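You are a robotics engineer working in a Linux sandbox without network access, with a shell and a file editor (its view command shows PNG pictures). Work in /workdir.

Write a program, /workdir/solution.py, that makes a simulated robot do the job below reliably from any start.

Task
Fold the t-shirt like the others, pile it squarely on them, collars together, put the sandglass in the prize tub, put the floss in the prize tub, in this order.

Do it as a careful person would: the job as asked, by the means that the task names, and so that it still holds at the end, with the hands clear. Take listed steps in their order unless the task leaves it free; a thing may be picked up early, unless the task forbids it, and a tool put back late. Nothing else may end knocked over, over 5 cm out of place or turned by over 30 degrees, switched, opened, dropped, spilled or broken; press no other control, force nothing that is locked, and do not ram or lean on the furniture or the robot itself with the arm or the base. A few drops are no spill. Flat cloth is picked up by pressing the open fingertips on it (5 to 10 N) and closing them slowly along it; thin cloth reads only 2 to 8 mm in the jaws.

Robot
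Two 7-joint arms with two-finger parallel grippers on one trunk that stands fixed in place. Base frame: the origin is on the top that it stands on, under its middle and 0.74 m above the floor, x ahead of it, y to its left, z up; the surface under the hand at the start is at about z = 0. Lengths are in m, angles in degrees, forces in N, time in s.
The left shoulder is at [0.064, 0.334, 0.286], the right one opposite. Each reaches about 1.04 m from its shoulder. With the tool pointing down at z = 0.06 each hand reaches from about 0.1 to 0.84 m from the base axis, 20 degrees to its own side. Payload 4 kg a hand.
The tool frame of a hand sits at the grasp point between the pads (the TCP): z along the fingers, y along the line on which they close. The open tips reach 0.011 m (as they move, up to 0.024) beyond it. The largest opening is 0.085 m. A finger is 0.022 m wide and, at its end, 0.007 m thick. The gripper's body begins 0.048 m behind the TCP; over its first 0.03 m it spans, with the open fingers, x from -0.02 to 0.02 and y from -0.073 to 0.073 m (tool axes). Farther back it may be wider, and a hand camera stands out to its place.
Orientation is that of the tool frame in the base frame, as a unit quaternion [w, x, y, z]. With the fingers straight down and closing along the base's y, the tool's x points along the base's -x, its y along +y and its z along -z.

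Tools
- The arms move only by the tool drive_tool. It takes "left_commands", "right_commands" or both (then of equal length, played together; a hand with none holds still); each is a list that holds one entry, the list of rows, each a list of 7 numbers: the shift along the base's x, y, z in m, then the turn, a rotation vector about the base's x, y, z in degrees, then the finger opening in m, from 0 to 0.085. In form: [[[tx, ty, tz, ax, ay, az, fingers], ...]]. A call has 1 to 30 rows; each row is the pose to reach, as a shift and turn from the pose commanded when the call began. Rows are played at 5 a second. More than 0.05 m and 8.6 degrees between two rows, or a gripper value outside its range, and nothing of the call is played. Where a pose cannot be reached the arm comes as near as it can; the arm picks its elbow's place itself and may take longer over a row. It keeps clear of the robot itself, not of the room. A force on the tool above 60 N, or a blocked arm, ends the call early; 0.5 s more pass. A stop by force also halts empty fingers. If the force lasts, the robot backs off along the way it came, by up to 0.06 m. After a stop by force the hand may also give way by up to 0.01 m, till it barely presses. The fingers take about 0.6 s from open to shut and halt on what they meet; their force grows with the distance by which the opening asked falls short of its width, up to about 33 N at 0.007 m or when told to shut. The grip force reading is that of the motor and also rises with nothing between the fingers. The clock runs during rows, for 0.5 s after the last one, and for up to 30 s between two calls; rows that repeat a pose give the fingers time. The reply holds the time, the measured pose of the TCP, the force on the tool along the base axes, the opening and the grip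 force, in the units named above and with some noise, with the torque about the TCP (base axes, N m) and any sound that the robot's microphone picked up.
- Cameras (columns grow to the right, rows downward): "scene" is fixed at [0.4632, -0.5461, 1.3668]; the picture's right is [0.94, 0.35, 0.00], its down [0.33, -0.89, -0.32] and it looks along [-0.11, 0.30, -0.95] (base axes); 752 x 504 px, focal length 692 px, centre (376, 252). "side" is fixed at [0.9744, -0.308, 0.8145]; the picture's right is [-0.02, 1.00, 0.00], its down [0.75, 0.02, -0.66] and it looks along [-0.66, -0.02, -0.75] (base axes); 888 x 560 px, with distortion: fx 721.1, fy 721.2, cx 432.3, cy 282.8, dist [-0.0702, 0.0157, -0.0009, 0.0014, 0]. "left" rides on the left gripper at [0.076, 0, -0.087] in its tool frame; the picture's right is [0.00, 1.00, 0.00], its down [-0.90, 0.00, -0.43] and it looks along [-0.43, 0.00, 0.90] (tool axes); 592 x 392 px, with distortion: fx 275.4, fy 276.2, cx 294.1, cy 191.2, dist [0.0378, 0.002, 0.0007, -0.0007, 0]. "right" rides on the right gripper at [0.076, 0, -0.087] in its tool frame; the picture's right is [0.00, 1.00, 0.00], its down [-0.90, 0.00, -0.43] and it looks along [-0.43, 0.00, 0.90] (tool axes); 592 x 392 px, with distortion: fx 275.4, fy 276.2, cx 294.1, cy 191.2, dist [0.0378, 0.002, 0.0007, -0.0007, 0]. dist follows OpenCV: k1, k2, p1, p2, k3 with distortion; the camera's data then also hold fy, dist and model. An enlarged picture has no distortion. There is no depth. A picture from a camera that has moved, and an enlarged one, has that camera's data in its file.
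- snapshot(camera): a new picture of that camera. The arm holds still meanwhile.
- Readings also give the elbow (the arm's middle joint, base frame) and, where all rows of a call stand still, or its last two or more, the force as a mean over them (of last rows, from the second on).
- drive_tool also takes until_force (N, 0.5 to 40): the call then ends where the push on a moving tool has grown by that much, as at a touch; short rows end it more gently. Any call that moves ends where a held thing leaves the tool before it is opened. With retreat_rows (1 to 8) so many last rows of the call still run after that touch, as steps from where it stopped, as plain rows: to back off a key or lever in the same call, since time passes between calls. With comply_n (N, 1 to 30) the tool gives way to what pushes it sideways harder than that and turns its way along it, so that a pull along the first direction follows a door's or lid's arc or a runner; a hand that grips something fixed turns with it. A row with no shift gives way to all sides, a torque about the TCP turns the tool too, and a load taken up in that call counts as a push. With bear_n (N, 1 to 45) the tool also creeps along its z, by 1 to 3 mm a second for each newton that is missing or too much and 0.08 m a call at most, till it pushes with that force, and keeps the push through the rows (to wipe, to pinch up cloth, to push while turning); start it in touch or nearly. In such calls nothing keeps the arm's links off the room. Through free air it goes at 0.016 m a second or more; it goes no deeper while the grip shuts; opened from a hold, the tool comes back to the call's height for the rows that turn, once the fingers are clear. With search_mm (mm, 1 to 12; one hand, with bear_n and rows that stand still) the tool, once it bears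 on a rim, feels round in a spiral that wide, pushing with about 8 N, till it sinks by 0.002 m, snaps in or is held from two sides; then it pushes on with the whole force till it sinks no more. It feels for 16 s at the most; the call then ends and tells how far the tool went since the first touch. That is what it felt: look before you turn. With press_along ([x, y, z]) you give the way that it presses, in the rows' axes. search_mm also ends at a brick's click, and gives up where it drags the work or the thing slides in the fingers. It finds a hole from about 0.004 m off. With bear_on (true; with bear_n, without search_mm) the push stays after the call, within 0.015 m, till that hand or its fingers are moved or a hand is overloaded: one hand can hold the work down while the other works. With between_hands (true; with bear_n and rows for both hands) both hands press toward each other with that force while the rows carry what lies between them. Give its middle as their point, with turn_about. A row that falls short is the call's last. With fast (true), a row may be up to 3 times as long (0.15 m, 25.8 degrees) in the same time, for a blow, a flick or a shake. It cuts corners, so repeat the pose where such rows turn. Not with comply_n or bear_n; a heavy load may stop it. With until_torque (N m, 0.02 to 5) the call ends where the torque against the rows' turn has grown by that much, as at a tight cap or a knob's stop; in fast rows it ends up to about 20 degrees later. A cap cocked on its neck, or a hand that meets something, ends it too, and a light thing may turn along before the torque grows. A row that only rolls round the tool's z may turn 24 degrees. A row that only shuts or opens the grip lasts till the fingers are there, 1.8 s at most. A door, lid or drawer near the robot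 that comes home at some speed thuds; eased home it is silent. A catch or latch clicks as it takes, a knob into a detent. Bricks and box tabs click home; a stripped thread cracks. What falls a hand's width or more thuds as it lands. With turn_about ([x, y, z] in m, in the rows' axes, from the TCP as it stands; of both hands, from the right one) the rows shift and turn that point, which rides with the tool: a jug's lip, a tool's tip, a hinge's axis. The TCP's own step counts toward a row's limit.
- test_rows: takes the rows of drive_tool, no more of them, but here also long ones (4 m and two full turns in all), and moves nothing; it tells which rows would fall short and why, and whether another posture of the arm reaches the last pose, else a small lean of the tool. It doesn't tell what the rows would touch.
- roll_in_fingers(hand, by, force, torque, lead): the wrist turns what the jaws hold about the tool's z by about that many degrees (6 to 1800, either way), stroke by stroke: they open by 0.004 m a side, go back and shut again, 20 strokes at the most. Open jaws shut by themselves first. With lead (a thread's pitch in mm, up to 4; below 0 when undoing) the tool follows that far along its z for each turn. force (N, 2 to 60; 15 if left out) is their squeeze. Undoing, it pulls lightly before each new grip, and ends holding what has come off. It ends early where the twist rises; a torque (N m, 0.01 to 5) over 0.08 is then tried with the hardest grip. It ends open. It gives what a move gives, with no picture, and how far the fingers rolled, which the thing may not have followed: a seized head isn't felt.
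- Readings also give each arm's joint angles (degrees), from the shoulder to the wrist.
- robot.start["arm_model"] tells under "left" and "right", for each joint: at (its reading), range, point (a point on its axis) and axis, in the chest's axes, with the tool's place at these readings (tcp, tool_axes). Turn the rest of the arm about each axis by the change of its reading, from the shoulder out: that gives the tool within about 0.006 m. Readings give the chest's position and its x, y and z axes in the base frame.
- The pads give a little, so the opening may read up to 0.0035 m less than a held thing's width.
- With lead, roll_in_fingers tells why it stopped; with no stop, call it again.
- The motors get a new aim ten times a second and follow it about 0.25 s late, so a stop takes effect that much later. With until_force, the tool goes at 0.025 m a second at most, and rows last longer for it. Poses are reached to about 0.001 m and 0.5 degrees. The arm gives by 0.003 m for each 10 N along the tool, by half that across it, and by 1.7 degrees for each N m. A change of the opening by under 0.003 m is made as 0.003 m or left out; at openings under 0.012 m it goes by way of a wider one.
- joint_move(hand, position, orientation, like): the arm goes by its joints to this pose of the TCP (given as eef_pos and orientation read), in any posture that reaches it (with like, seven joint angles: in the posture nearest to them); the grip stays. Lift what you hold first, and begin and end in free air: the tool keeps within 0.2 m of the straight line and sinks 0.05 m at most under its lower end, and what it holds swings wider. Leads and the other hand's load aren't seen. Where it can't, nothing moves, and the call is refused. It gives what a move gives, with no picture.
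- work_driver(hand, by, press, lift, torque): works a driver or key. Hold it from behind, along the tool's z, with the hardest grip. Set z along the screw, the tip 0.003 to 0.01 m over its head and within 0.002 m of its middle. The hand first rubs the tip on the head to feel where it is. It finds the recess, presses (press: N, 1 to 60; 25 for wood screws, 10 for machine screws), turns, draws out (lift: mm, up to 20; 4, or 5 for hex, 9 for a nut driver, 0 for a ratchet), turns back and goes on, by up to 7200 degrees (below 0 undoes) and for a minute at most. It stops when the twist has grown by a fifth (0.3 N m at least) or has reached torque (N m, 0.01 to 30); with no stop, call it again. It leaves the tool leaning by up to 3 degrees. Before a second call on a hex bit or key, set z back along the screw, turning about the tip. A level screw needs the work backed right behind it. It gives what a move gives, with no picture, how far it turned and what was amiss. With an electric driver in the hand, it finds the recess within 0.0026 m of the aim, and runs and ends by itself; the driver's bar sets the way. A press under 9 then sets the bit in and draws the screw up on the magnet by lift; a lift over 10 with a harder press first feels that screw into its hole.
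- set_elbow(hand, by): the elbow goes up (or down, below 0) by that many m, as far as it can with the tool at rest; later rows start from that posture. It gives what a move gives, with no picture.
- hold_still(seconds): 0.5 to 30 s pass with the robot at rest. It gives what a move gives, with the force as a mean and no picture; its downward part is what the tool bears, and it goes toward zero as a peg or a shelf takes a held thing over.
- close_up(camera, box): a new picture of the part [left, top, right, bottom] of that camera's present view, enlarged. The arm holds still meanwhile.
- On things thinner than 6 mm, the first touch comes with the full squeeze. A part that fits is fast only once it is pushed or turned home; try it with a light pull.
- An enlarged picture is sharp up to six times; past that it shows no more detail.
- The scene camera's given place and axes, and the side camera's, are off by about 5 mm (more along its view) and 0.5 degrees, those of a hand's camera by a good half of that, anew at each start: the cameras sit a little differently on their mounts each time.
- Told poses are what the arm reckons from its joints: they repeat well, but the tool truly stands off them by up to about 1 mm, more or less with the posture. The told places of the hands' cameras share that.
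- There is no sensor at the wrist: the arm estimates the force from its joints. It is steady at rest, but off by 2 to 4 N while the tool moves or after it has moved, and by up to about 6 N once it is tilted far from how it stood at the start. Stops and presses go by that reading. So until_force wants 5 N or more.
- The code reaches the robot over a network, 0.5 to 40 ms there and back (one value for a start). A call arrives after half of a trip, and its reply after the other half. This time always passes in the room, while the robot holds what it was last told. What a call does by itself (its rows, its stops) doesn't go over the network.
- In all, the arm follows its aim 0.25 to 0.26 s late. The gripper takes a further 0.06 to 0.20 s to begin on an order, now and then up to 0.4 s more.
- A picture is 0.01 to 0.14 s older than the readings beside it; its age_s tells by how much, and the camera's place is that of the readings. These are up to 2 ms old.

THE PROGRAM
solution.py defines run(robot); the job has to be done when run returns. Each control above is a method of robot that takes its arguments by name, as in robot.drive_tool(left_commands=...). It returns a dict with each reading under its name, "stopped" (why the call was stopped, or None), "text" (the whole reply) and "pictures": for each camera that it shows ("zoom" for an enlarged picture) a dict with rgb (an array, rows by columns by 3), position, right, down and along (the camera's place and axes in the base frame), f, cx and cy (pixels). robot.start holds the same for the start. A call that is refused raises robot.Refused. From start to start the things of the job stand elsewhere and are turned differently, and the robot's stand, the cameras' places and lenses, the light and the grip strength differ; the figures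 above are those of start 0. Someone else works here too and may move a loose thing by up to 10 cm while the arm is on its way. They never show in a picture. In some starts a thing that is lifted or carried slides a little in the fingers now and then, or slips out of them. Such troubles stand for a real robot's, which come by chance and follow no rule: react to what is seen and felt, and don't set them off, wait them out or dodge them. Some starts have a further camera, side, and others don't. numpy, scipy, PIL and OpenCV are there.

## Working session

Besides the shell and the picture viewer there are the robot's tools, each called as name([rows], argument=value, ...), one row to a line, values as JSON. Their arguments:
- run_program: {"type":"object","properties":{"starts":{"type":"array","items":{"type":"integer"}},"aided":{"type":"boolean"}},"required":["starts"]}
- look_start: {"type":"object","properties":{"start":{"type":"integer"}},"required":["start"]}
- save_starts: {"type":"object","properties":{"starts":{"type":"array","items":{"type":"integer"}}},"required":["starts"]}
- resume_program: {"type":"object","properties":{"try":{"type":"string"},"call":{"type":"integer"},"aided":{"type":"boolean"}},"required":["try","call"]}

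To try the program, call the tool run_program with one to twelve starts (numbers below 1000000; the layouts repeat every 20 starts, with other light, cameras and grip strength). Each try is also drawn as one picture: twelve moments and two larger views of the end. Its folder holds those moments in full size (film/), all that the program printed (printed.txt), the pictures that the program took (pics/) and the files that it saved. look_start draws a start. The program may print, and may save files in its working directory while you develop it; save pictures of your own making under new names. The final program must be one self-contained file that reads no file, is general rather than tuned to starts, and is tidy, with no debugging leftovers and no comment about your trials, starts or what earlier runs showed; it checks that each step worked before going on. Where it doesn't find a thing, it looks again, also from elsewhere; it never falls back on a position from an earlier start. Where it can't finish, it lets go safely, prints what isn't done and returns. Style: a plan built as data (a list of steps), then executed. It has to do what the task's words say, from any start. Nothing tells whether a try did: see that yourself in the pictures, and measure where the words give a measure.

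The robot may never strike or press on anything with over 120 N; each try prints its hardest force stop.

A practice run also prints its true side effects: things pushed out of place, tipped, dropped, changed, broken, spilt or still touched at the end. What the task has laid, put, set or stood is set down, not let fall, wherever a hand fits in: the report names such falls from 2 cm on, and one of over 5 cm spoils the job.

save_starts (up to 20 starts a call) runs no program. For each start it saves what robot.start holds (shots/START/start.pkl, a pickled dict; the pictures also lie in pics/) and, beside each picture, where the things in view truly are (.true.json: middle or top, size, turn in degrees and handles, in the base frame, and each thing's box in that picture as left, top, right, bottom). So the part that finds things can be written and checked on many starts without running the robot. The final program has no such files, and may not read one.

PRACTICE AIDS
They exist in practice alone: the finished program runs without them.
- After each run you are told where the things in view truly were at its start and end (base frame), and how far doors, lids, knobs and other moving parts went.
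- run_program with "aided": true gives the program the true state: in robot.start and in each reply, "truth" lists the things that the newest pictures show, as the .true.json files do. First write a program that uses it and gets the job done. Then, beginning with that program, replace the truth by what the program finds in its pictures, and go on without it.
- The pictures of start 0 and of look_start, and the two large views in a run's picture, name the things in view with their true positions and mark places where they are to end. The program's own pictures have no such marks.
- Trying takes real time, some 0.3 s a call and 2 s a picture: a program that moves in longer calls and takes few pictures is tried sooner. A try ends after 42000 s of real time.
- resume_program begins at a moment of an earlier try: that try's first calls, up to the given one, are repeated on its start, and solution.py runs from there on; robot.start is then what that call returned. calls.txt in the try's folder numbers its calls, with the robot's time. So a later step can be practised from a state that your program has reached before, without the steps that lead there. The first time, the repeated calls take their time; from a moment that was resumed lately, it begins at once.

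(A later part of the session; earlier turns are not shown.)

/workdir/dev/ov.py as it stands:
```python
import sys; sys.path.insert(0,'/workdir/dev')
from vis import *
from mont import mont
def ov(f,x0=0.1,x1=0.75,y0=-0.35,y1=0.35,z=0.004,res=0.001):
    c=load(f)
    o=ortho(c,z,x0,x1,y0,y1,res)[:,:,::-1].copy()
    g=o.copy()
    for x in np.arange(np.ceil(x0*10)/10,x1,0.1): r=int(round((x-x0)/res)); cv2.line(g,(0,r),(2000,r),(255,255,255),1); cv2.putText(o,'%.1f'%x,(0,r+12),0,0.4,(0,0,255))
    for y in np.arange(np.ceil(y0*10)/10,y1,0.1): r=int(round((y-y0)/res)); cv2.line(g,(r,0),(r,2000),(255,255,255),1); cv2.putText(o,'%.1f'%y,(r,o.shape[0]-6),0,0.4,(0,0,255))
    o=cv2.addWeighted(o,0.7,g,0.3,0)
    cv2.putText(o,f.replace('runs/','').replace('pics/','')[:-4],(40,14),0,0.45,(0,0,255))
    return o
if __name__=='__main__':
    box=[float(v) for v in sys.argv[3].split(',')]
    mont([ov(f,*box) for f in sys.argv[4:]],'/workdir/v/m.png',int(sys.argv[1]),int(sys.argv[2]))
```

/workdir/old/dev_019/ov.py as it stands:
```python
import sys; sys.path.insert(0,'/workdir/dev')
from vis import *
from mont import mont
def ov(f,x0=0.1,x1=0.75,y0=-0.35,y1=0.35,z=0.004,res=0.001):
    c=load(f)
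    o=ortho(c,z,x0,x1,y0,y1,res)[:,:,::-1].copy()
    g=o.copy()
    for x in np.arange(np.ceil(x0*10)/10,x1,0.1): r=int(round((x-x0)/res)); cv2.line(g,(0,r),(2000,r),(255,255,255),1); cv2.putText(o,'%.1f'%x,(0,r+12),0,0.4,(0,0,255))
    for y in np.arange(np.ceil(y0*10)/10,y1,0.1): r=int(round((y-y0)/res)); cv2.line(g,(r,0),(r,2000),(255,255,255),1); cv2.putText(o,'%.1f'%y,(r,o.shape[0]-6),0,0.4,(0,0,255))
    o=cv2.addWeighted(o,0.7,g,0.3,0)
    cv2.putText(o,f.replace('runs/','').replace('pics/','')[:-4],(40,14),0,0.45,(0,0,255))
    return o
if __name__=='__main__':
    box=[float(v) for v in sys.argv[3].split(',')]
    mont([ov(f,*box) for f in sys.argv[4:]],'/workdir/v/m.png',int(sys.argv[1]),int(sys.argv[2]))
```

```bash
cd /workdir; sed -n 270,392p dev/job.py
```

```text
            if legs:
                self.pinch(grips)
                self.carry(legs)
                by_edge = any(grip.tilt for grip in grips.values())
                self.release(grips, 0.024 if by_edge else 0.04, -SWEEP * by_edge * toward(target.angle))
                self.places["shirt"] = target.world(((length - option.spare) / 2 - 0.02, 0.0))
                return list(ends.values())
        return None

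    # ---- spreading

    def strand_places(self, hand):
        stations = laying_stations({hand: (0.0, 0.0)}, 0.49) + [(0.5, 0.03, {hand: (0, 0), OTHER[hand]: (0.46, 0)})]
        return self.find_places(drape(0.02, 0.5, 0.2), stations, -90 * SIDE[hand] + np.arange(-70, 71, 10))

    def lay_by_tip(self, cloth, away_from):
        """Hangs the shirt from its farthest tip and draws it out; the end that trails is then a true corner."""
        tips, options = cloth.contour[::3], []
        for hand in HANDS:
            merit = (norm(tips - away_from) - 2 * np.maximum(0.05 - self.clearance(tips), 0)
                     - 3 * strain(hand, at(tips, ON_CLOTH)) - 0.01 * np.abs(tips[:, 1] - SHOULDER[hand][1]))
            grip = cloth.tip_grip(tips[np.argmax(merit)])
            places = sorted(self.strand_places(hand), key=lambda place: place[0])[:4]
            options += [Lay(0.3 * cost - merit.max(), {hand: grip},
                            Frame(grip.xy, target.angle + wrap(grip.yaw - target.angle)), target) for cost, target in places]
        return self.lay(cloth, options, 0.49)

    def lay_by_corners(self, cloth, corners):
        """Hangs the shirt from two of its tips and draws it down toward the robot."""
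        grips = [cloth.tip_grip(corner) for corner in corners]
        if not self.has_room(grips):
            return None
        span = norm(grips[0].xy - grips[1].xy)
        stations = laying_stations({hand: (0.0, SIDE[hand] * span / 2) for hand in HANDS}, 0.33)
        stations.append((0.7, 0.03, {hand: (0.29, SIDE[hand] * 0.15) for hand in HANDS}))
        places = sorted(self.find_places(drape(span, 0.33, 0.38), stations, range(-50, 51, 10)), key=lambda place: place[0])
        orders = [dict(zip(hands, grips)) for hands in itertools.permutations(HANDS)]
        return self.lay(cloth, [Lay(cost + grip_effort(taken), taken, pair_frame(taken), target)
                                for taken in orders for cost, target in places[:4]], 0.33)

    def lay_by_hem(self, cloth, frame):
        """Lays the shirt from its hem's corners: ready to fold, or else turned a quarter toward that."""
        grips = cloth.hem_grips(frame)
        if not self.has_room(grips):
            return None
        half, options = norm(grips[0].xy - grips[1].xy) / 2, []
        face_down, other = (dict(zip(hands, grips[::-1 if self.face_up(cloth, frame) else 1]))
                            for hands in itertools.permutations(HANDS))
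        for taken, side, spare in [(face_down, 1, 0.0), *itertools.product([other], (1, -1), (0.0, 0.08))]:
            held = {hand: (BITE, side * SIDE[hand] * half) for hand in HANDS}
            stations, extra = laying_stations(held, 0.42, spare), grip_effort(taken)
            if extra == np.inf:
                continue
            if taken is face_down:
                places = self.find_places(SHIRT, stations + FOLD_STATIONS, range(-40, 41, 5))
            else:
                stations += [(2.0, 0.03, held), (2.0, 0.03, {hand: held[OTHER[hand]] for hand in HANDS})]
                places = self.find_places(np.minimum(SHIRT, (0.44 - spare, 1)), stations,
                                          np.array([0, 10, 170, 180]) - 90 * side, 0.06)
                extra += 0.15 + spare / 2
            start = pair_frame(taken, side)
            options += [Lay(cost + extra, taken, start, target.ahead(BITE), spare, start.local(cloth.centre)[0] < 0)
                        for cost, target in sorted(places, key=lambda place: place[0])[:4]]
        return self.lay(cloth, options, 0.42)

    @staticmethod
    def face_up(cloth, frame):
        chest = painted(frame.world(rectangle(0.17, 0.27, -0.08, 0.08)))
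        return area_of(cloth.print & chest) > 0.0005

    def take_off_pile(self):
        """Takes a badly piled shirt back onto the table."""
        grips = {"left": Grip(self.pile.frame.origin, 180.0)}
        lift = [{"left": easy("left", at(self.pile.frame.origin, 0.4), 180.0), "step": 0.04}]
        if not self.approach(grips, [lift], self.pile.top):
            raise Trouble("the shirt on the pile is out of reach")
        self.pinch(grips, self.pile.top + 0.006)
        self.carry(lift)
        self.lay_aside()
        raise Trouble("the shirt had to be taken off the pile")

    def spread(self):
        """Unfolds the shirt corner by corner until it lies flat and face down with its hem toward the robot."""
        self.survey()
        if self.places["shirt"] is None:
            self.take_off_pile()
        done, ends = [None], []
        for _ in range(24):
            cloth = self.see_cloth()
            laid_by_hem = done[-1] == "hem"
            whole = cloth.match(BODY, SHIRT, heading(cloth.centre - np.mean(ends, 0)) if laid_by_hem else None)
            flat = whole.cover > 0.985 and whole.stray < 0.012 and cloth.hem_error(whole.frame) < 0.016
            if (flat and not self.face_up(cloth, whole.frame) and abs(whole.frame.angle) < 50
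                    and effort(whole.frame, FOLD_STATIONS) < 0.12):
                self.shirt = whole.frame
                return
            for how, lay, handle in self.next_lays(cloth, whole, flat, [cloth.tip_near(end) for end in ends], done):
                ends = lay(cloth, handle)
                if ends:
                    done.append(how)
                    break
            else:
                raise Trouble("no way to lay the shirt is in reach")
        raise Trouble("the shirt does not come to lie flat")

    def next_lays(self, cloth, whole, flat, ends, done):
        """The lays that suit the cloth's shape, the most advanced first: (name, skill, what it takes hold of)."""
        shapes = [whole] + [cloth.match(outline, outline)
                            for outline in (LAID_BY_SLEEVES, LAID_ASKEW, LAID_ASKEW * (1, -1)) if 0.45 < whole.cover < 0.9]
        hem = min((shape.frame for shape in shapes[:2]), key=cloth.hem_error)
        if (cloth.hem_error(hem) < 0.03 and whole.cover > 0.62 and done[-4:] != ["hem"] * 4
                and (flat or done[-1] != "hem" or abs(hem.angle) > 50 and done[-2] != "hem")):
            yield "hem", self.lay_by_hem, hem
        best = max(shapes, key=lambda shape: shape.fit)
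        if best.fit > 0.68 and done[-1] != "tip" and done[-2:] != ["sleeves"] * 2:
            yield "sleeves", self.lay_by_corners, [cloth.tip_near(tip) for tip in best.frame.world(SLEEVE_TIPS)]
        if done[-1] == "ends":
            trailing = cloth.contour[np.argmax(np.abs((cloth.contour - ends[0]) @ leftward(ends[1] - ends[0])))]
            partner = ends[int(norm(trailing - ends[1]) > norm(trailing - ends[0]) + 0.08)]
            yield "trailing", self.lay_by_corners, [partner, cloth.tip_near(trailing, 0.03)]
        anchor = ends[0] if done[-1] == "tip" else cloth.centre
        farthest = cloth.contour[np.argmax(norm(cloth.contour - anchor))]
        if done[-1] == "tip" and norm(farthest - anchor) > 0.43:
```

```bash
cd /workdir; cat dev/see.py dev/shirt.py
```

```text
# ---------------------------------------------------------------- top views
# A top view is the table seen from straight above: rows run along x, columns along y.

RES = 0.001
MAP_CORNER, MAP_SHAPE = np.array([0.0, -0.75]), (850, 1500)
CLEAR_BOX = [106, 0, 482, 234]      # the part of a hand camera's picture that open fingers leave free
NEAR_BOX = [106, 40, 482, 340]      # the part that shows what lies under the fingers


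def to_cell(xy):
    return (np.asarray(xy)[..., :2] - MAP_CORNER) / RES


def to_table(cell):
    return np.asarray(cell) * RES + MAP_CORNER


def sample(image, xy, order=0):
    return ndimage.map_coordinates(image, np.moveaxis(to_cell(xy), -1, 0), order=order, mode="nearest")


def painted(polygon):
    mask = np.zeros(MAP_SHAPE, np.uint8)
    cv2.fillPoly(mask, [np.round(to_cell(polygon)[:, ::-1]).astype(np.int32)], 1)
    return mask > 0


def distance_to(mask):
    return cv2.distanceTransform((~mask).astype(np.uint8), cv2.DIST_L2, 5) * RES


def points_of(mask):
    return to_table(np.argwhere(mask))


def area_of(mask):
    return np.count_nonzero(mask) * RES ** 2


def contour_of(mask):
    contours = cv2.findContours(mask.astype(np.uint8), cv2.RETR_EXTERNAL, cv2.CHAIN_APPROX_NONE)[0]
    return to_table(max(contours, key=cv2.contourArea)[:, 0, ::-1])


def blobs(mask, least_area):
    """The connected parts of a mask, largest first."""
    count, labels, stats, _ = cv2.connectedComponentsWithStats(mask.astype(np.uint8))
    order = sorted(range(1, count), key=lambda k: -stats[k, cv2.CC_STAT_AREA])
    return [labels == k for k in order if stats[k, cv2.CC_STAT_AREA] * RES ** 2 >= least_area]


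def enclosing_box(points):
    """The least rectangle round some points: its frame, x along the long side, and its two sides."""
    (x, y), (a, b), angle = cv2.minAreaRect(np.asarray(points, np.float32) * 1000)
    return Frame(np.array([x, y]) / 1000, angle if a >= b else angle + 90), max(a, b) / 1000, min(a, b) / 1000


def top_view(pictures, z=0.0):
    """Maps enlarged pictures onto the level z; gives colours and where they are known. Earlier pictures win."""
    rgb, seen = np.zeros(MAP_SHAPE + (3,), np.uint8), np.zeros(MAP_SHAPE, bool)
    for p in pictures:
        lens = np.array([[p["f"], 0, p["cx"]], [0, p["f"], p["cy"]], [0, 0, 1]])
        plane = np.column_stack([[0, RES, 0], [RES, 0, 0], at(MAP_CORNER, z) - p["position"]])
        warp = lens @ np.array([p["right"], p["down"], p["along"]]) @ plane
        layer, inside = (cv2.warpPerspective(image, warp, MAP_SHAPE[::-1], flags=cv2.INTER_LINEAR | cv2.WARP_INVERSE_MAP)
                         for image in (p["rgb"], np.full(p["rgb"].shape[:2], 255, np.uint8)))
        new = (inside == 255) & ~seen
        rgb[new], seen = layer[new], seen | new
    return rgb, seen


def filled(mask):
    return painted(contour_of(mask))


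def grown(mask, margin):
    return distance_to(mask) <= margin


def hues(rgb):
    """The logarithms of red over green and of blue over green."""
    r, g, b = cv2.split(np.log(cv2.GaussianBlur(rgb, (0, 0), 1.0).astype(np.float32) + 4))
    return r - g, b - g


def table_colour(rgb):
    """The colour of the commonest hue in a picture."""
    red, blue_ = hues(rgb)
    counts, reds, blues = np.histogram2d(red.ravel(), blue_.ravel(), 40, [[-0.6, 0.2], [-0.3, 0.5]])
    i, j = np.unravel_index(np.argmax(ndimage.gaussian_filter(counts, 1.0)), counts.shape)
    return np.median(rgb[np.hypot(red - reds[i] - 0.01, blue_ - blues[j] - 0.01) < 0.07], 0)


# These tests take pictures that are balanced so that the table looks grey.

def orange(rgb):
    red, blue_ = hues(rgb)
    return (red > 0.26) & (red - blue_ > 0.6)


def green(rgb):
    red, blue_ = hues(rgb)
    return (red < -0.1) & (blue_ < -0.14)


def purple(rgb):
    red, blue_ = hues(rgb)
    return (red > 0.2) & (blue_ > 0.22)


def blue(rgb):
    red, blue_ = hues(rgb)
    return (red < -0.17) & (blue_ > 0.2)


def far_edge(rgb, seen):
    """Where the grey of the table ends, along x."""
    middle = seen & painted(rectangle(0.4, 0.85, -0.4, 0.4))
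    red, blue_ = hues(rgb)
    grey = middle & (np.abs(red - blue_) < 0.13)
    rows = np.flatnonzero(grey.sum(1) > 0.45 * np.maximum(middle.sum(1), 100))
    return rows.max() * RES + MAP_CORNER[0] if len(rows) else 0.6


def print_on(mask, cloth):
    """The white print: the largest hole in a patch of cloth."""
    holes = blobs(mask & ~cloth, 0.0008)
    return holes[0] if holes else np.zeros(MAP_SHAPE, bool)


# ---------------------------------------------------------------- the shirt
# The shirt's frame has its origin in the middle of the hem and its x toward the collar.

BODY = mirrored([(0.0, 0.158), (0.255, 0.158), (0.365, 0.135), (0.43, 0.052), (0.42, 0.0)])
SHIRT = mirrored([(0.0, 0.158), (0.255, 0.158), (0.25, 0.197), (0.328, 0.248), (0.37, 0.185), (0.437, 0.052), (0.426, 0.0)])
HEM_CORNERS, SLEEVE_TIPS = mirrored([(0.0, 0.158)]), mirrored([(0.3, 0.245)])
LAID_BY_SLEEVES = mirrored([(0.0, 0.158), (0.24, 0.158), (0.28, 0.235), (0.3, 0.22), (0.285, 0.0)])
LAID_ASKEW = np.vstack([mirrored([(0.292, 0.243), (0.378, 0.135), (0.425, 0.051), (0.408, 0.0)]),
                        [(0.222, -0.184), (0.247, -0.158), (0.0, -0.158)]])     # from a sleeve and the opposite corner
HALF_WIDTH = 0.09       # of a folded shirt
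FLAP = 0.069            # how much of each side is folded in
HOLDS = {"left": 0.065, "right": -0.065}        # how far from its middle line the hands take a folded shirt
BITE = 0.026            # how much of an edge a pinch takes
ON_CLOTH = 0.029        # the height of the TCP when the fingertips just meet flat cloth
PACKET = rectangle(0.0, 0.215, -HALF_WIDTH, HALF_WIDTH)

FOLD_STATIONS = [
    (1.0, 0.03, {"left": (0.02, -0.15), "right": (0.3, -0.2)}),
    (1.0, 0.03, {"right": (0.02, 0.15), "left": (0.3, 0.2)}),
    (1.0, 0.03, {hand: (0.4, b) for hand, b in HOLDS.items()}),
    (1.0, 0.03, {hand: (0.015, b) for hand, b in HOLDS.items()}),
]


def folded(outline, sides):
    """An outline with the given sides (-1 right, 1 left) folded in."""
    points = outline_points(outline, 0.004)
    points[:, 1] = np.clip(points[:, 1], -HALF_WIDTH if -1 in sides else -1, HALF_WIDTH if 1 in sides else 1)
    return points


STRIP = folded(BODY, (-1, 1))


@dataclass
class Grip:
    """A pinch: where the fingertips shut and, on an edge, the way into the cloth and the tilt that way,
    which grows by the scoop as they shut."""
    xy: np.ndarray
    yaw: float
    opening: float = 0.04
    inward: tuple = (0.0, 0.0)
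    tilt: float = 0.0
    scoop: float = 0.0

    def pose(self, hand, z, share=1.0):
        """The pose with a share of the opening left; on an edge the inner finger keeps its place."""
        tilt = np.multiply(self.inward, self.tilt + self.scoop * (1 - share))
        lean = least_lean(hand, at(self.xy, ON_CLOTH), self.yaw, tilt, 15)
        xy = self.xy - np.multiply(self.inward, share * self.opening / 2)
        return on_tips(aim(at(xy, z), self.yaw, lean, share * self.opening))

    def hover(self, hand, z):
        pose = self.pose(hand, z)
        return aim(pose[:3], self.yaw, least_lean(hand, pose[:3], wish=pose[4:6], most=30), self.opening)

    def too_far(self, hand):
        pose = self.pose(hand, ON_CLOTH)
        return norm(skeleton(hand, pose[:3], pose[4:6])[1] - SHOULDER[hand]) > UPPER_ARM + FOREARM - 0.005


def edge_grip(edge, inward, yaw, bite=BITE, scoop=0.0):
    """A pinch with one finger down on the table outside an edge, which it sweeps against the other."""
    return Grip(edge + bite * toward(inward), yaw, min(bite + 0.012, OPEN), toward(inward), 5.0 + scoop / 8, scoop)


@dataclass
class Match:
    """How an outline lies on the cloth: the share of it that is covered, and the cloth's share outside it."""
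    frame: Frame
    cover: float
    stray: float

    @property
    def fit(self):
        return self.cover - self.stray


class Cloth:
    """The loose shirt as seen from above."""

    def __init__(self, blob):
        self.mask = filled(blob)
        self.print = print_on(self.mask, blob)
        self.points, self.contour = points_of(self.mask), contour_of(self.mask)
        self.centre = self.points.mean(0)
        self.outside = distance_to(self.mask) - distance_to(~self.mask)

    def hem_error(self, frame):
        """How far the cloth's edge is at most from the hem and the lower sides of a shirt in this frame."""
        rim = outline_points(rectangle(0.0, 0.2, -0.158, 0.158), 0.01)
        return np.abs(sample(self.outside, frame.world(rim[rim[:, 0] < 0.12]), 1)).max()

    def neck(self, frame):
        """How far to the left of a shirt's middle line its collar lies."""
        local = frame.local(self.contour)
        tips = (local[np.abs(local[:, 1] - 0.052 * side) < 0.03] for side in (1, -1))
        return np.mean([points[np.argmax(points[:, 0] + 0.15 * np.abs(points[:, 1])), 1] for points in tips])

    def bulge(self, frame):
        """By how much the sleeves stand out at most from the folded-in sides of a shirt, and where."""
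        found = []
        for side, a in itertools.product((1, -1), np.arange(0.29, 0.36, 0.01)):
            b = self.extent(frame, 1, side, (a - 0.005, a + 0.005))
            found.append((side * (b - self.edge(frame, side, 0.22, 0.27)), a, b))
        return max(found)

    def tip_near(self, place, within=0.045):
        """The outermost point of the cloth near a place."""
        away = norm(self.contour - place)
        near = self.contour[away <= max(within, away.min() + 0.01)]
        return near[np.argmax(near @ unit(place - self.centre))]

    def tip_grip(self, tip):
        """A pinch on a tip, across the line from there into the cloth."""
        inward = unit(self.points[norm(self.points - tip) < 0.05].mean(0) - tip)
        return Grip(tip + 0.018 * inward, heading(inward))

    def hem_grips(self, frame):
        """Pinches on the hem next to its left and right corners."""
        left, right = (self.tip_near(corner, 0.03) for corner in frame.world(HEM_CORNERS))
        hem, inset = Frame((left + right) / 2, heading(left - right) - 90), norm(left - right) / 2 - 0.018
        return [edge_grip(hem.world((self.extent(hem, 0, -1, (b - 0.008, b + 0.008)), b)), hem.angle, hem.angle + 90)
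                for b in (inset, -inset)]

    def extent(self, frame, axis, sign, band):
        """How far the cloth reaches along one of a frame's axes, within a band of the other."""
        local = frame.local(self.points)
        inside = local[(local[:, 1 - axis] >= min(band)) & (local[:, 1 - axis] <= max(band))]
        if len(inside) < 50:
            raise Spoiled("there is no cloth where the shirt should lie")
        return sign * np.percentile(sign * inside[:, axis], 99.8)

    def edge(self, frame, side, start, end):
        """Where a side's edge runs for the most part between two places along a frame."""
        return np.median([self.extent(frame, 1, side, (a, a + 0.01)) for a in np.arange(start, end, 0.01)])

    def match(self, core, whole, about=None):
        """Lays an outline on the cloth, at any angle or about a given one; all but its core may be tucked away."""
        rim = np.vstack([outline_points(core, 0.008), outline_points(whole, 0.008)])
        inner = inner_points(whole, 0.014)
        near_edge, soft_mask = np.exp(-(self.outside / 0.009) ** 2), np.clip(0.5 - self.outside / 0.016, 0, 1)

        def score(frame):
            return 0.5 * sample(near_edge, frame.world(rim), 1).mean(-1) + sample(soft_mask, frame.world(inner), 1).mean(-1)

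        shifts = np.array(list(itertools.product(np.arange(-0.06, 0.061, 0.012), repeat=2)))
        guesses = []
        for angle in range(0, 360, 6) if about is None else about + np.arange(-24, 25, 6):
            origins = Frame(self.centre + shifts, angle).world(-inner.mean(0))
            scores = score(Frame(origins[:, None], angle))
            guesses.append((scores.max(), *origins[np.argmax(scores)] * 200, angle))
        fits = [optimize.minimize(lambda p: -score(Frame(p[:2] / 200, p[2])), guess[1:], method="Nelder-Mead",
                                  options={"initial_simplex": guess[1:] + np.eye(4, 3), "xatol": 0.05})
                for guess in sorted(guesses)[-4:]]
        x, y, angle = min(fits, key=lambda fit: fit.fun).x
        frame = Frame(np.array([x, y]) / 200, wrap(angle))
        core_mask = painted(frame.world(core))
        stray = self.mask & ~grown(painted(frame.world(whole)), 0.012)
        return Match(frame, area_of(core_mask & (self.outside < 0.006)) / area_of(core_mask),
                     area_of(stray) / area_of(core_mask))


@dataclass
class Pile:
    """The folded shirts: the frame is in their middle, with x from the collars to the fold."""
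    frame: Frame
    length: float
    width: float
    top: float

    def zone(self, margin):
        a, b = self.length / 2 + margin, self.width / 2 + margin
        return painted(self.frame.world(rectangle(-a, a, -b, b)))


def folded_shirts(rgb, seen):
    """The patches of a top view that are wholly in view and look like a folded shirt, each with its print."""
    cloth, found = orange(rgb) & seen, []
    for blob in blobs(cloth, 0.015):
        mask = filled(blob)
        frame, length, width = enclosing_box(contour_of(mask))
        tooth = print_on(mask, cloth)
        if tooth.any() and area_of(mask) > 0.83 * length * width and 0.15 < width < length < 0.28:
            found.append((mask, tooth))
    return found


# ---------------------------------------------------------------- looking

class Eyes:
    """Takes pictures with the hands' cameras."""

    def __init__(self, robot, arms):
        self.robot, self.arms, self.gain = robot, arms, {}

    def picture(self, hand, box=CLEAR_BOX):
        picture = dict(self.robot.close_up(camera=hand, box=box)["pictures"]["zoom"])
        rgb = np.asarray(picture["rgb"], np.uint8)
        if hand not in self.gain:
            self.gain[hand] = 110 / table_colour(rgb)
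        picture["rgb"] = np.clip(rgb * self.gain[hand], 0, 255).astype(np.uint8)
        return picture

    @staticmethod
    def view(hands, xy, height, yaws):
        """The hand and pose that best bring a camera straight over a place, as high as asked if that is in reach."""
        options = []
        for hand, yaw, z in itertools.product(hands, yaws, height - np.arange(0, 0.15, 0.02)):
            pose = aim((0, 0, 0), yaw, -12 * toward(yaw))
            pose[:3] = at(xy, max(z, 0.26)) - tool_rotation(pose).apply(CAMERA_ON_TOOL)
            cost = strain(hand, pose[:3], pose[4:6]) + 0.4 * (height - z) + 3e-4 * abs(yaw - 180)
            options.append((cost + abs(within_wrist(hand, pose, yaw) - yaw) - 0.02 * SIDE[hand] * xy[1], hand, pose))
        return min(options, key=lambda option: option[0])[1:]

    def look(self, xy, height, hands=HANDS, yaws=(180, 135, 225, 90, 270)):
        """A picture from above a place, with the other hand out of the way."""
        hand, pose = self.view(hands, xy, height, yaws)
        if not self.arms.laden[hand]:
            pose[6] = OPEN
        self.arms.travel({hand: pose, OTHER[hand]: rest_pose(OTHER[hand])})
        return self.picture(hand)

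    def look_with_both(self, x, spread):
        goals = dict(self.view([hand], (x, SIDE[hand] * spread), 0.63, [180]) for hand in HANDS)
        for pose in goals.values():
            pose[6] = OPEN
        self.arms.travel(goals)
        return [self.picture(hand) for hand in HANDS]


def rest_pose(hand):
    return aim((0.46, SIDE[hand] * 0.37, 0.26), 180.0, (0.0, 0.0))
```

```bash
cd /workdir; cat dev/trace.py dev/full.sh dev/exp.py dev/brief.py dev/multi.py; python3 dev/brief.py runs/020_start137
```

```text
def _wrap(cls,name,pre=False):
    f=getattr(cls,name)
    def g(self,*a,**k):
        arms=getattr(self,'arms',self)
        short=lambda v: np.round(v,3).tolist() if isinstance(v,np.ndarray) and v.size<9 else ({x:short(y) for x,y in v.items()} if isinstance(v,dict) else ([short(x) for x in v] if isinstance(v,(list,tuple)) else (round(float(v),3) if isinstance(v,float) else ((short(v.origin),short(float(v.angle))) if isinstance(v,Frame) else ((short(v.frame),short(v.cover),short(v.stray)) if isinstance(v,Match) else (short(v.xy),short(float(v.yaw))) if isinstance(v,Grip) else (v if isinstance(v,(str,int,bool)) or v is None else type(v).__name__))))))
        if pre: LOG('>>',name,short(a))
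        r=f(self,*a,**k)
        if isinstance(arms,Arms): P('  <'+name+' '+str(short(r))[:150],arms.last)
        else: LOG('  <'+name,short(r))
        return r
    setattr(cls,name,g)
for n in 'survey measure_pile lay_by_tip lay_by_corners lay_by_hem pinch fold_side tuck_in fold_half fold_over pile_up check_pile lay_aside take_off_pile put_in_tub grasp find stand_clear'.split(): _wrap(Job,n,True)
for n in 'carry release touch_down still_at feel_height'.split(): _wrap(Job,n)
for n in 'repose'.split(): _wrap(Arms,n,True)
for n in 'match neck bulge'.split(): _wrap(Cloth,n)
_re=Arms.raise_elbow
def _raise(self,hand):
    a=self.last; _re(self,hand)
    if self.last is not a: LOG('  elbow',hand,a[hand+'_joint angles'],a['clock'],'->',self.last[hand+'_joint angles'],self.last['clock'])
Arms.raise_elbow=_raise
_mv=Arms.move
def _move(self,*a,**k):
    r=_mv(self,*a,**k)
    if not r: LOG('  SHORT',self.last['stopped'],[l for l in self.last.get('text','').split('\n') if 'short' in l or 'reach' in l])
    return r
Arms.move=_move
_mp=Job.measure_pile
def _m(self,xy):
    _mp(self,xy); LOG('  pile',self.pile)
Job.measure_pile=_m
_pic=Eyes.picture
_N=[0]
def _p(self,hand,box=CLEAR_BOX):
    r=_pic(self,hand,box); _N[0]+=1; LOG('  pic',_N[0],hand,np.round(r['position'],3)); return r
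Eyes.picture=_p
_print=print
def print(*a): LOG('!!',*a); _print(*a)

CAP=450
_see=Job.see_cloth
def _s(self,z=0.005):
    if self.arms.last['clock']>CAP+80*(z>0.005):
        for step in PLAN: step.tries=0
        raise Trouble('time cap')
    return _see(self,z)
Job.see_cloth=_s
_vd=Arms.verdict
def _v(self,*legs):
    t=_vd(self,*legs)
    if 'fall short' in t: LOG('  UNREACH' if len(legs)>1 else '  travel',t[:330].replace('\n',' '))
    return t
Arms.verdict=_v
_cn=Job.check_square
def _c(self,cloth,frame):
    o=frame.local(cloth.contour); T=frame.local(points_of(cloth.print)).mean(0) if cloth.print.any() else np.zeros(2)
    LOG('  neat a %.3f %.3f b %.3f %.3f edges %.3f %.3f tooth %.4f %.3f %.3f'%(o[:,0].min(),o[:,0].max(),o[:,1].min(),o[:,1].max(),cloth.edge(frame,-1,-0.08,0.08),cloth.edge(frame,1,-0.08,0.08),area_of(cloth.print),*T))
    try: return _cn(self,cloth,frame)
    except Spoiled as e:
        if not LENIENT: raise
        print('ignored:',e)
Job.check_square=_c
LENIENT=False
_la=Sling.laying
def _l(self,centre,target,depth,spare=0.0,turn=0.4,peel=False,z=ON_CLOTH):
    LOG('  laying',np.round(self.frame.origin,3),round(self.frame.angle),'->',np.round(target.origin,3),round(target.angle),spare,turn,'PEEL'*bool(peel),{h:(np.round(self.offset[h],3).tolist(),round(self.yaw[h])) for h in self.offset})
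    return _la(self,centre,target,depth,spare,turn,peel,z)
Sling.laying=_l
_nl=Job.next_lays
def _n(self,cloth,whole,flat,ends,done):
    LOG('  state cover %.3f stray %.3f hem %.3f flat %s up %s'%(whole.cover,whole.stray,cloth.hem_error(whole.frame),flat,self.face_up(cloth,whole.frame)))
    for x in _nl(self,cloth,whole,flat,ends,done):
        LOG('>> try',x[0]); yield x
Job.next_lays=_n
_rel=Job.release
def _rl(self,hands,*a,**k):
    LOG('  held',[self.arms.opening(h) for h in hands]); return _rel(self,hands,*a,**k)
Job.release=_rl
#!/bin/bash
cd /workdir; cat dev/base.py dev/see.py dev/shirt.py dev/job.py dev/dbg.py dev/trace.py dev/plan.py "$@" > solution.py; python3 -c "import solution"

CAP=420
import sys,re
for d in sys.argv[1:]:
    print('==',d); out=[]; clk=0; folding=False
    for l in open(d+'/log.txt'):
        m=re.search(r'clk ([\d.]+)',l)
        if m: clk=float(m.group(1))
        if l.startswith('  pic'): out.append('p'+l.split()[1])
        elif l.startswith('  <match') and folding:
            v=re.findall(r'-?[\d.]+',l); out.append('[%s %s]'%(v[3],v[4]))
        elif l.startswith('  state'):
            v=l.split(); out.append('[%s %s h%s%s%s]'%(v[2],v[4],v[6],' FLAT'*(v[8]=='True'),' UP'*(v[10]=='True')))
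        elif l.startswith('>> try'): out.append(l.split()[2].upper()+'@%d'%clk)
        elif l.startswith('>> survey'): folding=False
        elif re.match(r'>> (fold_side|tuck_in|fold_half|pile_up|put_in|lay_aside|take_off)',l): out.append(l.split()[1].upper()+'@%d'%clk); folding=True
        elif l.startswith('!!'): out.append('!!'+l.split(':')[-1].strip()[:30]+'\n')
        elif l.startswith('>> repose'): out.append('r')
        elif l.startswith('  SHORT'): out.append('s')
        elif l.startswith('  UNREACH'): out.append('U')
        elif l.startswith('  travel'): out.append('t')
        elif l.startswith('  neat'): out.append('{'+l[7:-1]+'}')
        elif l.startswith('  elbow'): out.append('e')
    print(' '.join(out),'END@%d'%clk)
# usage: multi.py COLS WIDTH RUN:START:pic[,pic..] ...   top view centred on the camera
import sys,glob; sys.path.insert(0,'/workdir/dev')
from ov import *
ims=[]
R=float(sys.argv[3])
for a in sys.argv[4:]:
    run,st,ps=a.split(':'); fs=sorted(glob.glob(f'/workdir/runs/{int(run):03d}_start{st}/pics/*zoom.png'))
    ns=[]
    for p in ps.split(','):
        ns+=list(range(int(p.split('-')[0]),int(p.split('-')[1])+1)) if '-' in p else [int(p)]
    for n in ns:
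        c=load(fs[n-1]); x,y=c['position'][:2]
        o=ov(fs[n-1],x-R,x+R,y-R,y+R,0.005,R/350); cv2.putText(o,f'{st} p{n}',(10,60),0,1.5,(0,0,255),3); ims.append(o)
mont(ims,'/workdir/v/m.png',int(sys.argv[1]),int(sys.argv[2]))
== runs/020_start137
p1 p2 p3 e s p4 [0.234 0.000 h0.182] TIP@14 p5 [0.464 0.003 h0.215] ENDS@31 p6 [0.642 0.000 h0.209] SLEEVES@48 p7 [0.833 0.000 h0.010] HEM@65 p8 [0.978 0.000 h0.005 UP] HEM@85 e e p9 [0.980 0.000 h0.006] SLEEVES@113 e p10 [0.684 0.011 h0.036] SLEEVES@135 p11 [0.732 0.000 h0.071] HEM@156 p12 [1.000 0.000 h0.006 FLAT UP] HEM@176 e s p13 FOLD_SIDE@199 p14 [1.0 0.0] FOLD_SIDE@213 p15 [1.0 0.0] TUCK_IN@227 p16 [1.0 0.003] FOLD_HALF@230 p17 [1.0 0.001] PILE_UP@245 e e p18 e p19 [0.992 0.017] {a -0.106 0.114 b -0.111 0.092 edges -0.105 0.091 tooth 0.0000 0.000 0.000} e p20 {a -0.112 0.109 b -0.117 0.090 edges -0.114 0.089 tooth 0.0000 0.000 0.000} !!the folded shirt does not lie 
 e p21 p22 TAKE_OFF_PILE@290 LAY_ASIDE@299 U U !!the shirt had to be taken off 
 e p23 p24 p25 [0.328 0.000 h0.191] TIP@314 p26 [0.430 0.001 h0.235] ENDS@334 p27 [0.541 0.000 h0.094 UP] TRAILING@350 p28 [0.722 0.000 h0.084] SLEEVES@369 p29 [0.605 0.000 h0.225] SLEEVES@388 p30 [0.809 0.000 h0.006] HEM@407 !!time cap
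 !!spread the t-shirt face down; 
 END@427
```

```bash
cd /workdir; ls runs/020_start137 runs/020_start137/film; cat runs/020_start137/printed.txt | head -30; python3 dev/multi.py 6 370 0.4 20:137:1-30
```

```text
runs/020_start137:
calls.txt
film
film.png
log.txt
pics
printed.txt
solution.py

runs/020_start137/film:
00_0s.png
01_30s.png
02_47s.png
03_69s.png
04_89s.png
05_122s.png
06_154s.png
07_197s.png
08_233s.png
09_294s.png
10_350s.png
11_428s.png
lay it on the pile: the folded shirt does not lie square
spread the t-shirt face down: the shirt had to be taken off the pile
spread the t-shirt face down: time cap
Not done: spread the t-shirt face down; fold in its right side; fold in its left side; tuck in what sticks out; fold it in half; lay it on the pile; put the sandglass in the prize tub; put the floss in the prize tub
```

View /workdir/v/m.png

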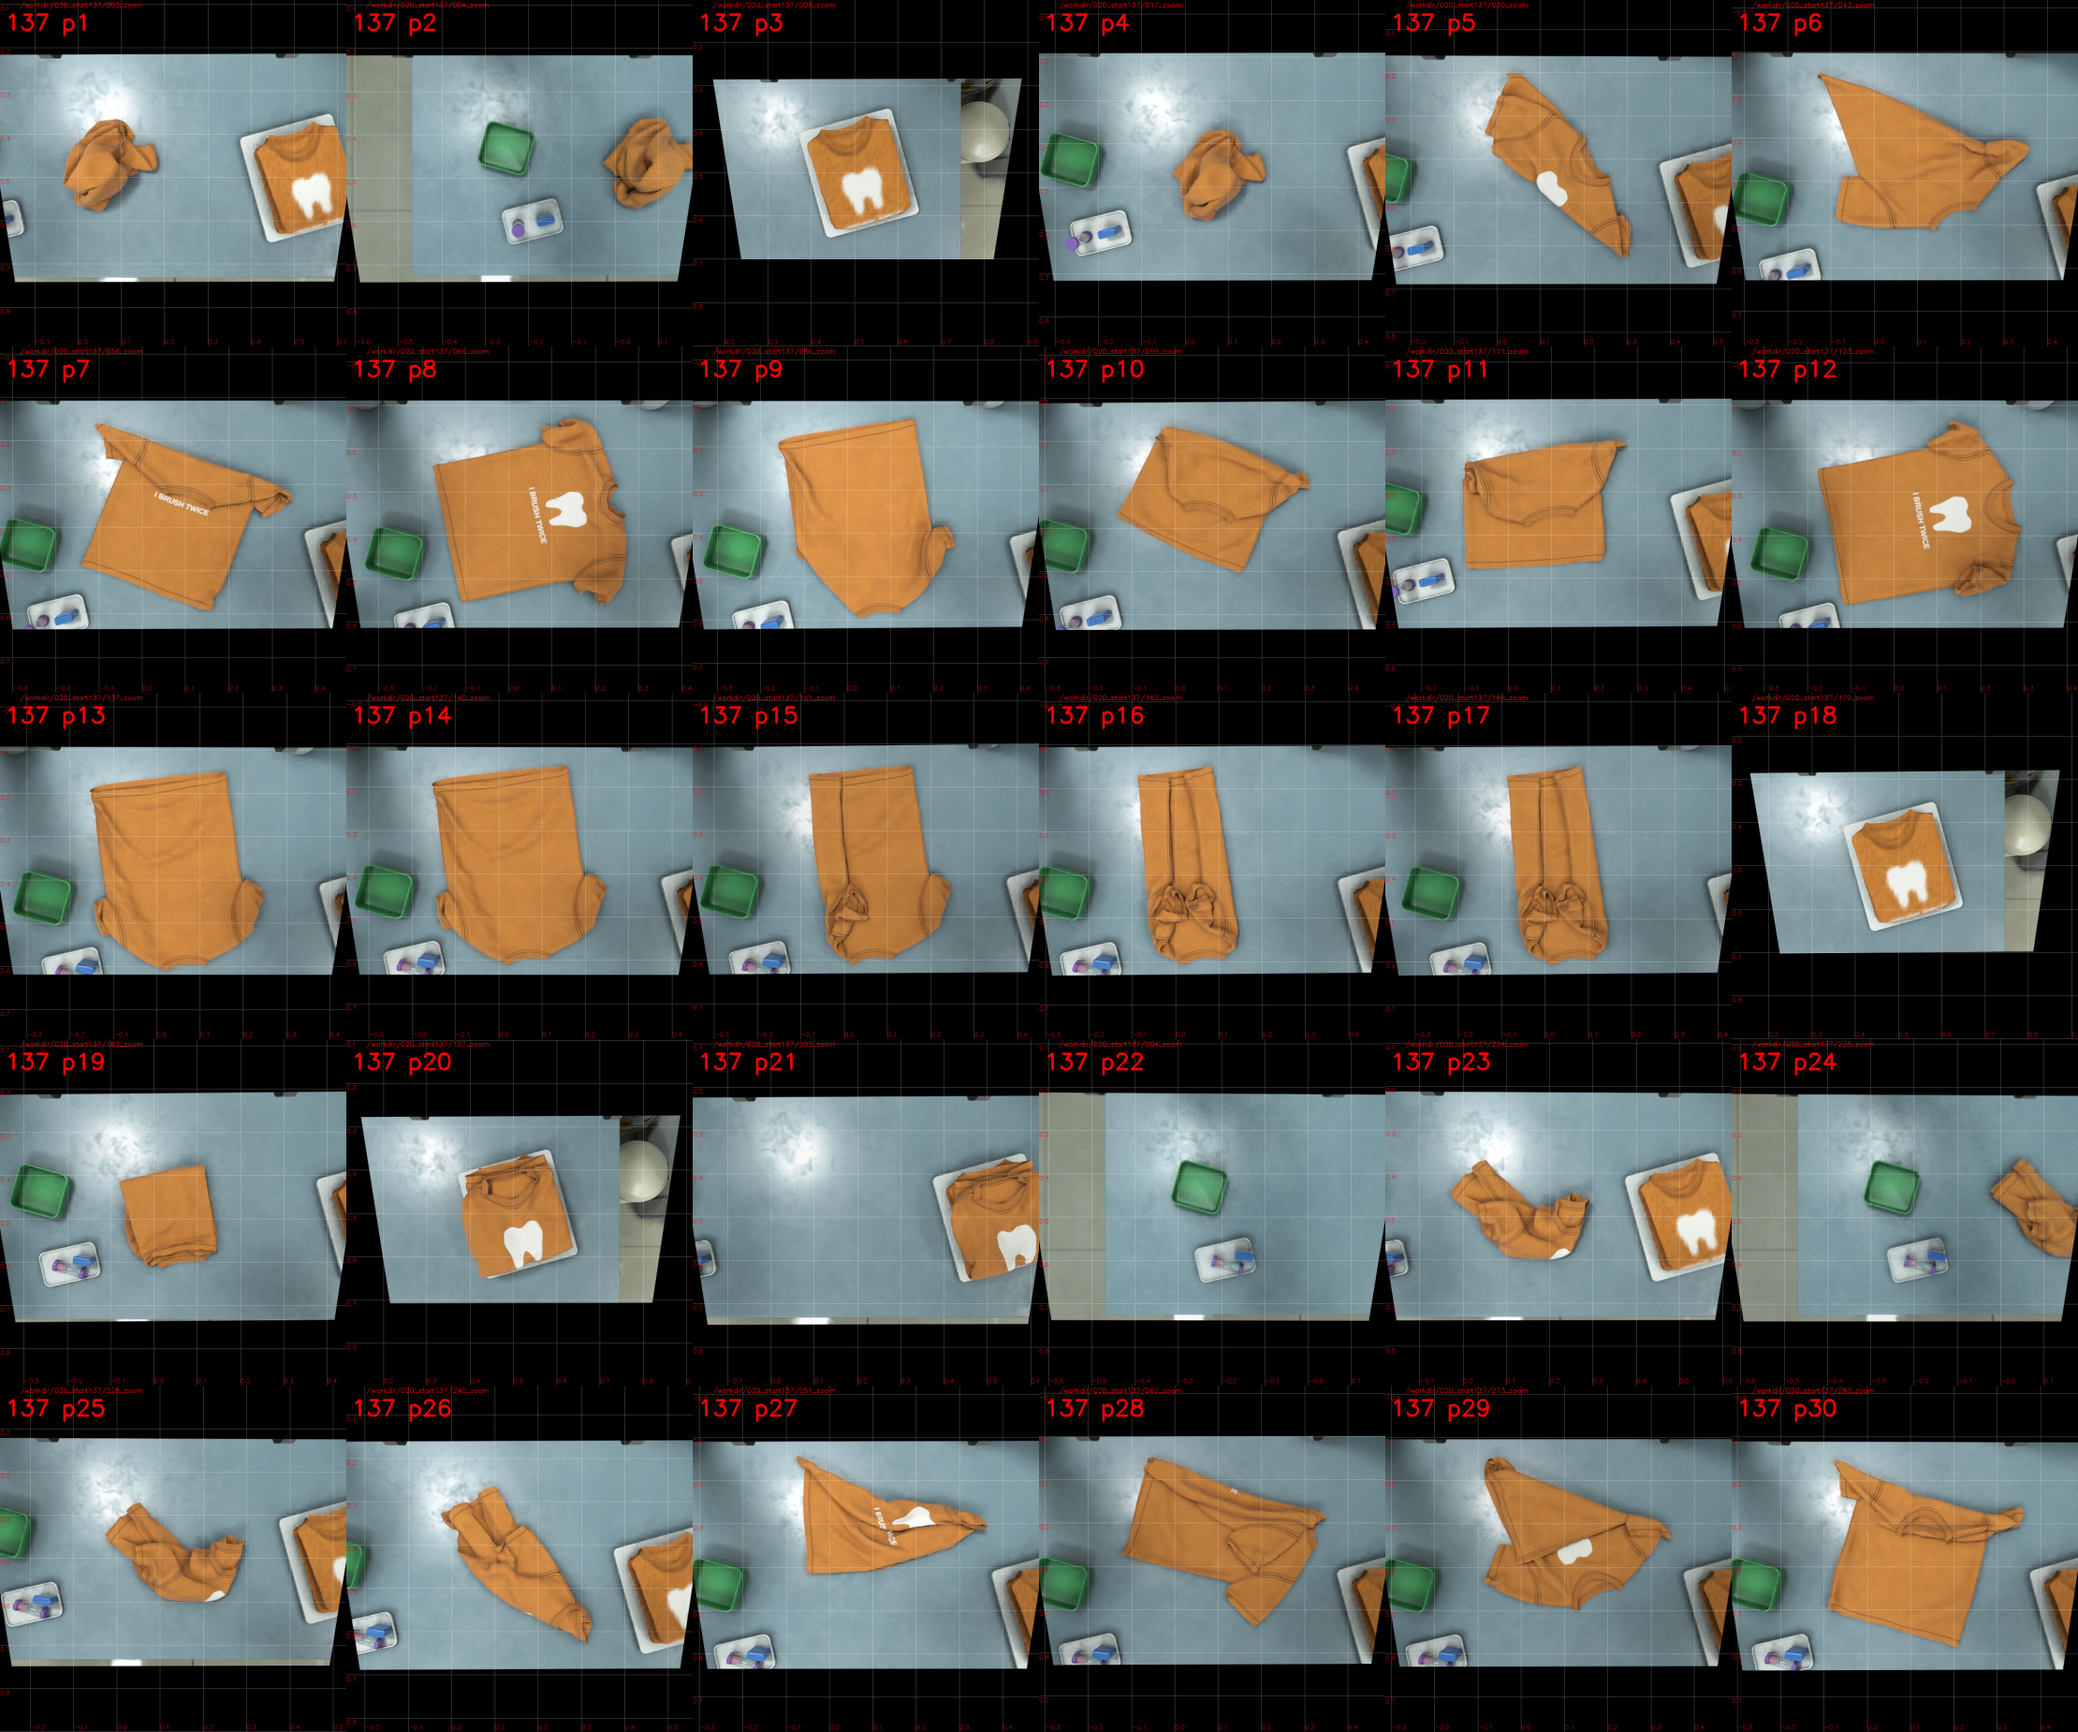

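```bash
cd /workdir; awk '/pic 12 /,/pic 14 /' runs/020_start137/log.txt | cut -c1-330; grep -n "" runs/020_start137/calls.txt | sed -n 120,140p | cut -c1-200
```

```text
  pic 12 left [0.364 0.026 0.63 ]
  <match (([0.406, -0.144], 100.522), 1.0, 0.0)
  state cover 1.000 stray 0.000 hem 0.006 flat True up True
>> try hem
>> lay_by_hem ['Cloth', ([0.406, -0.144], 100.522)]
  elbow left [33.8, 64.7, -45.1, 35.2, 41.9, 93.7, 110.8] 183.5 -> [39.5, 60.7, -18.8, 35.7, 19.1, 89.6, 118.1] 185.2
  laying [ 0.397 -0.121] -79 -> [0.181 0.005] 10 0.0 0.4 PEEL {'left': ([-0.0, 0.138], 90), 'right': ([-0.0, -0.138], 270)}
>> pinch [{'left': ([0.533, -0.095], 11.274), 'right': ([0.262, -0.148], 191.274)}]
  <pinch None real 4321 clk 188.9 None ('l', [0.5335, -0.0966, 0.0262], [-1.6, -0.8, 4.9], 0.002, [37, 65, -18, 52, 21, 69, 115]) ('r', [0.2622, -0.149, 0.0262], [2.4, -1.2, 3.2], 0.004, [34, 31, -3, 141, -29, 6, 4]) 
  <carry None real 4530 clk 198.1 None ('l', [0.1579, 0.1401, 0.0311], [1.7, 0.3, -1.0], 0.002, [58, 30, -6, 143, 12, 13, 5]) ('r', [0.2046, -0.1314, 0.0332], [2.2, -0.7, 1.1], 0.004, [49, 29, -6, 143, 20, 8, 26]) 
  held [0.002, 0.004]
  SHORT None ['right hand out of reach, approached as far as the arm can: row 3 (row 3: joint 4 at its end (1 is at the shoulder); short by 0.008 m and 0.0 degrees)']
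  <release None real 4558 clk 199.4 None ('l', [0.1351, 0.1357, 0.0309], [0.5, -0.4, -0.9], 0.0241, [64, 30, -5, 144, 10, 12, 1]) ('r', [0.1891, -0.1346, 0.0335], [3.5, 0.0, 1.2], 0.0241, [51, 29, -7, 145, 30, 7, 13]) 
  <lay_by_hem [[0.157, 0.14], [0.205, -0.131]] real 4558 clk 199.4 None ('l', [0.1351, 0.1357, 0.0309], [0.5, -0.4, -0.9], 0.0241, [64, 30, -5, 144, 10, 12, 1]) ('r', [0.1891, -0.1346, 0.0335], [3.5, 0.0, 1.2], 0.0241, [51, 29, -7, 145, 30, 7, 13]) 
  pic 13 left [0.368 0.038 0.63 ]
  <match (([0.167, 0.005], 7.056), 1.0, 0.0)
>> fold_side [-1, []]
  pic 14 left [0.382 0.048 0.63 ]
120:120 209.4 s drive_tool
121:121 211.4 s drive_tool
122:122 213.5 s drive_tool
123:123 213.5 s test_rows
124:124 215.7 s drive_tool
125:125 215.7 s close_up
126:126 215.9 s test_rows
127:127 219.2 s drive_tool
128:128 219.2 s test_rows
129:129 221.0 s drive_tool
130:130 222.9 s drive_tool
131:131 225.6 s drive_tool
132:132 227.7 s drive_tool
133:133 227.8 s test_rows
134:134 230.7 s drive_tool
135:135 230.7 s close_up
136:136 231.0 s test_rows
137:137 232.7 s drive_tool
138:138 232.7 s close_up
139:139 232.9 s test_rows
140:140 236.7 s drive_tool
```

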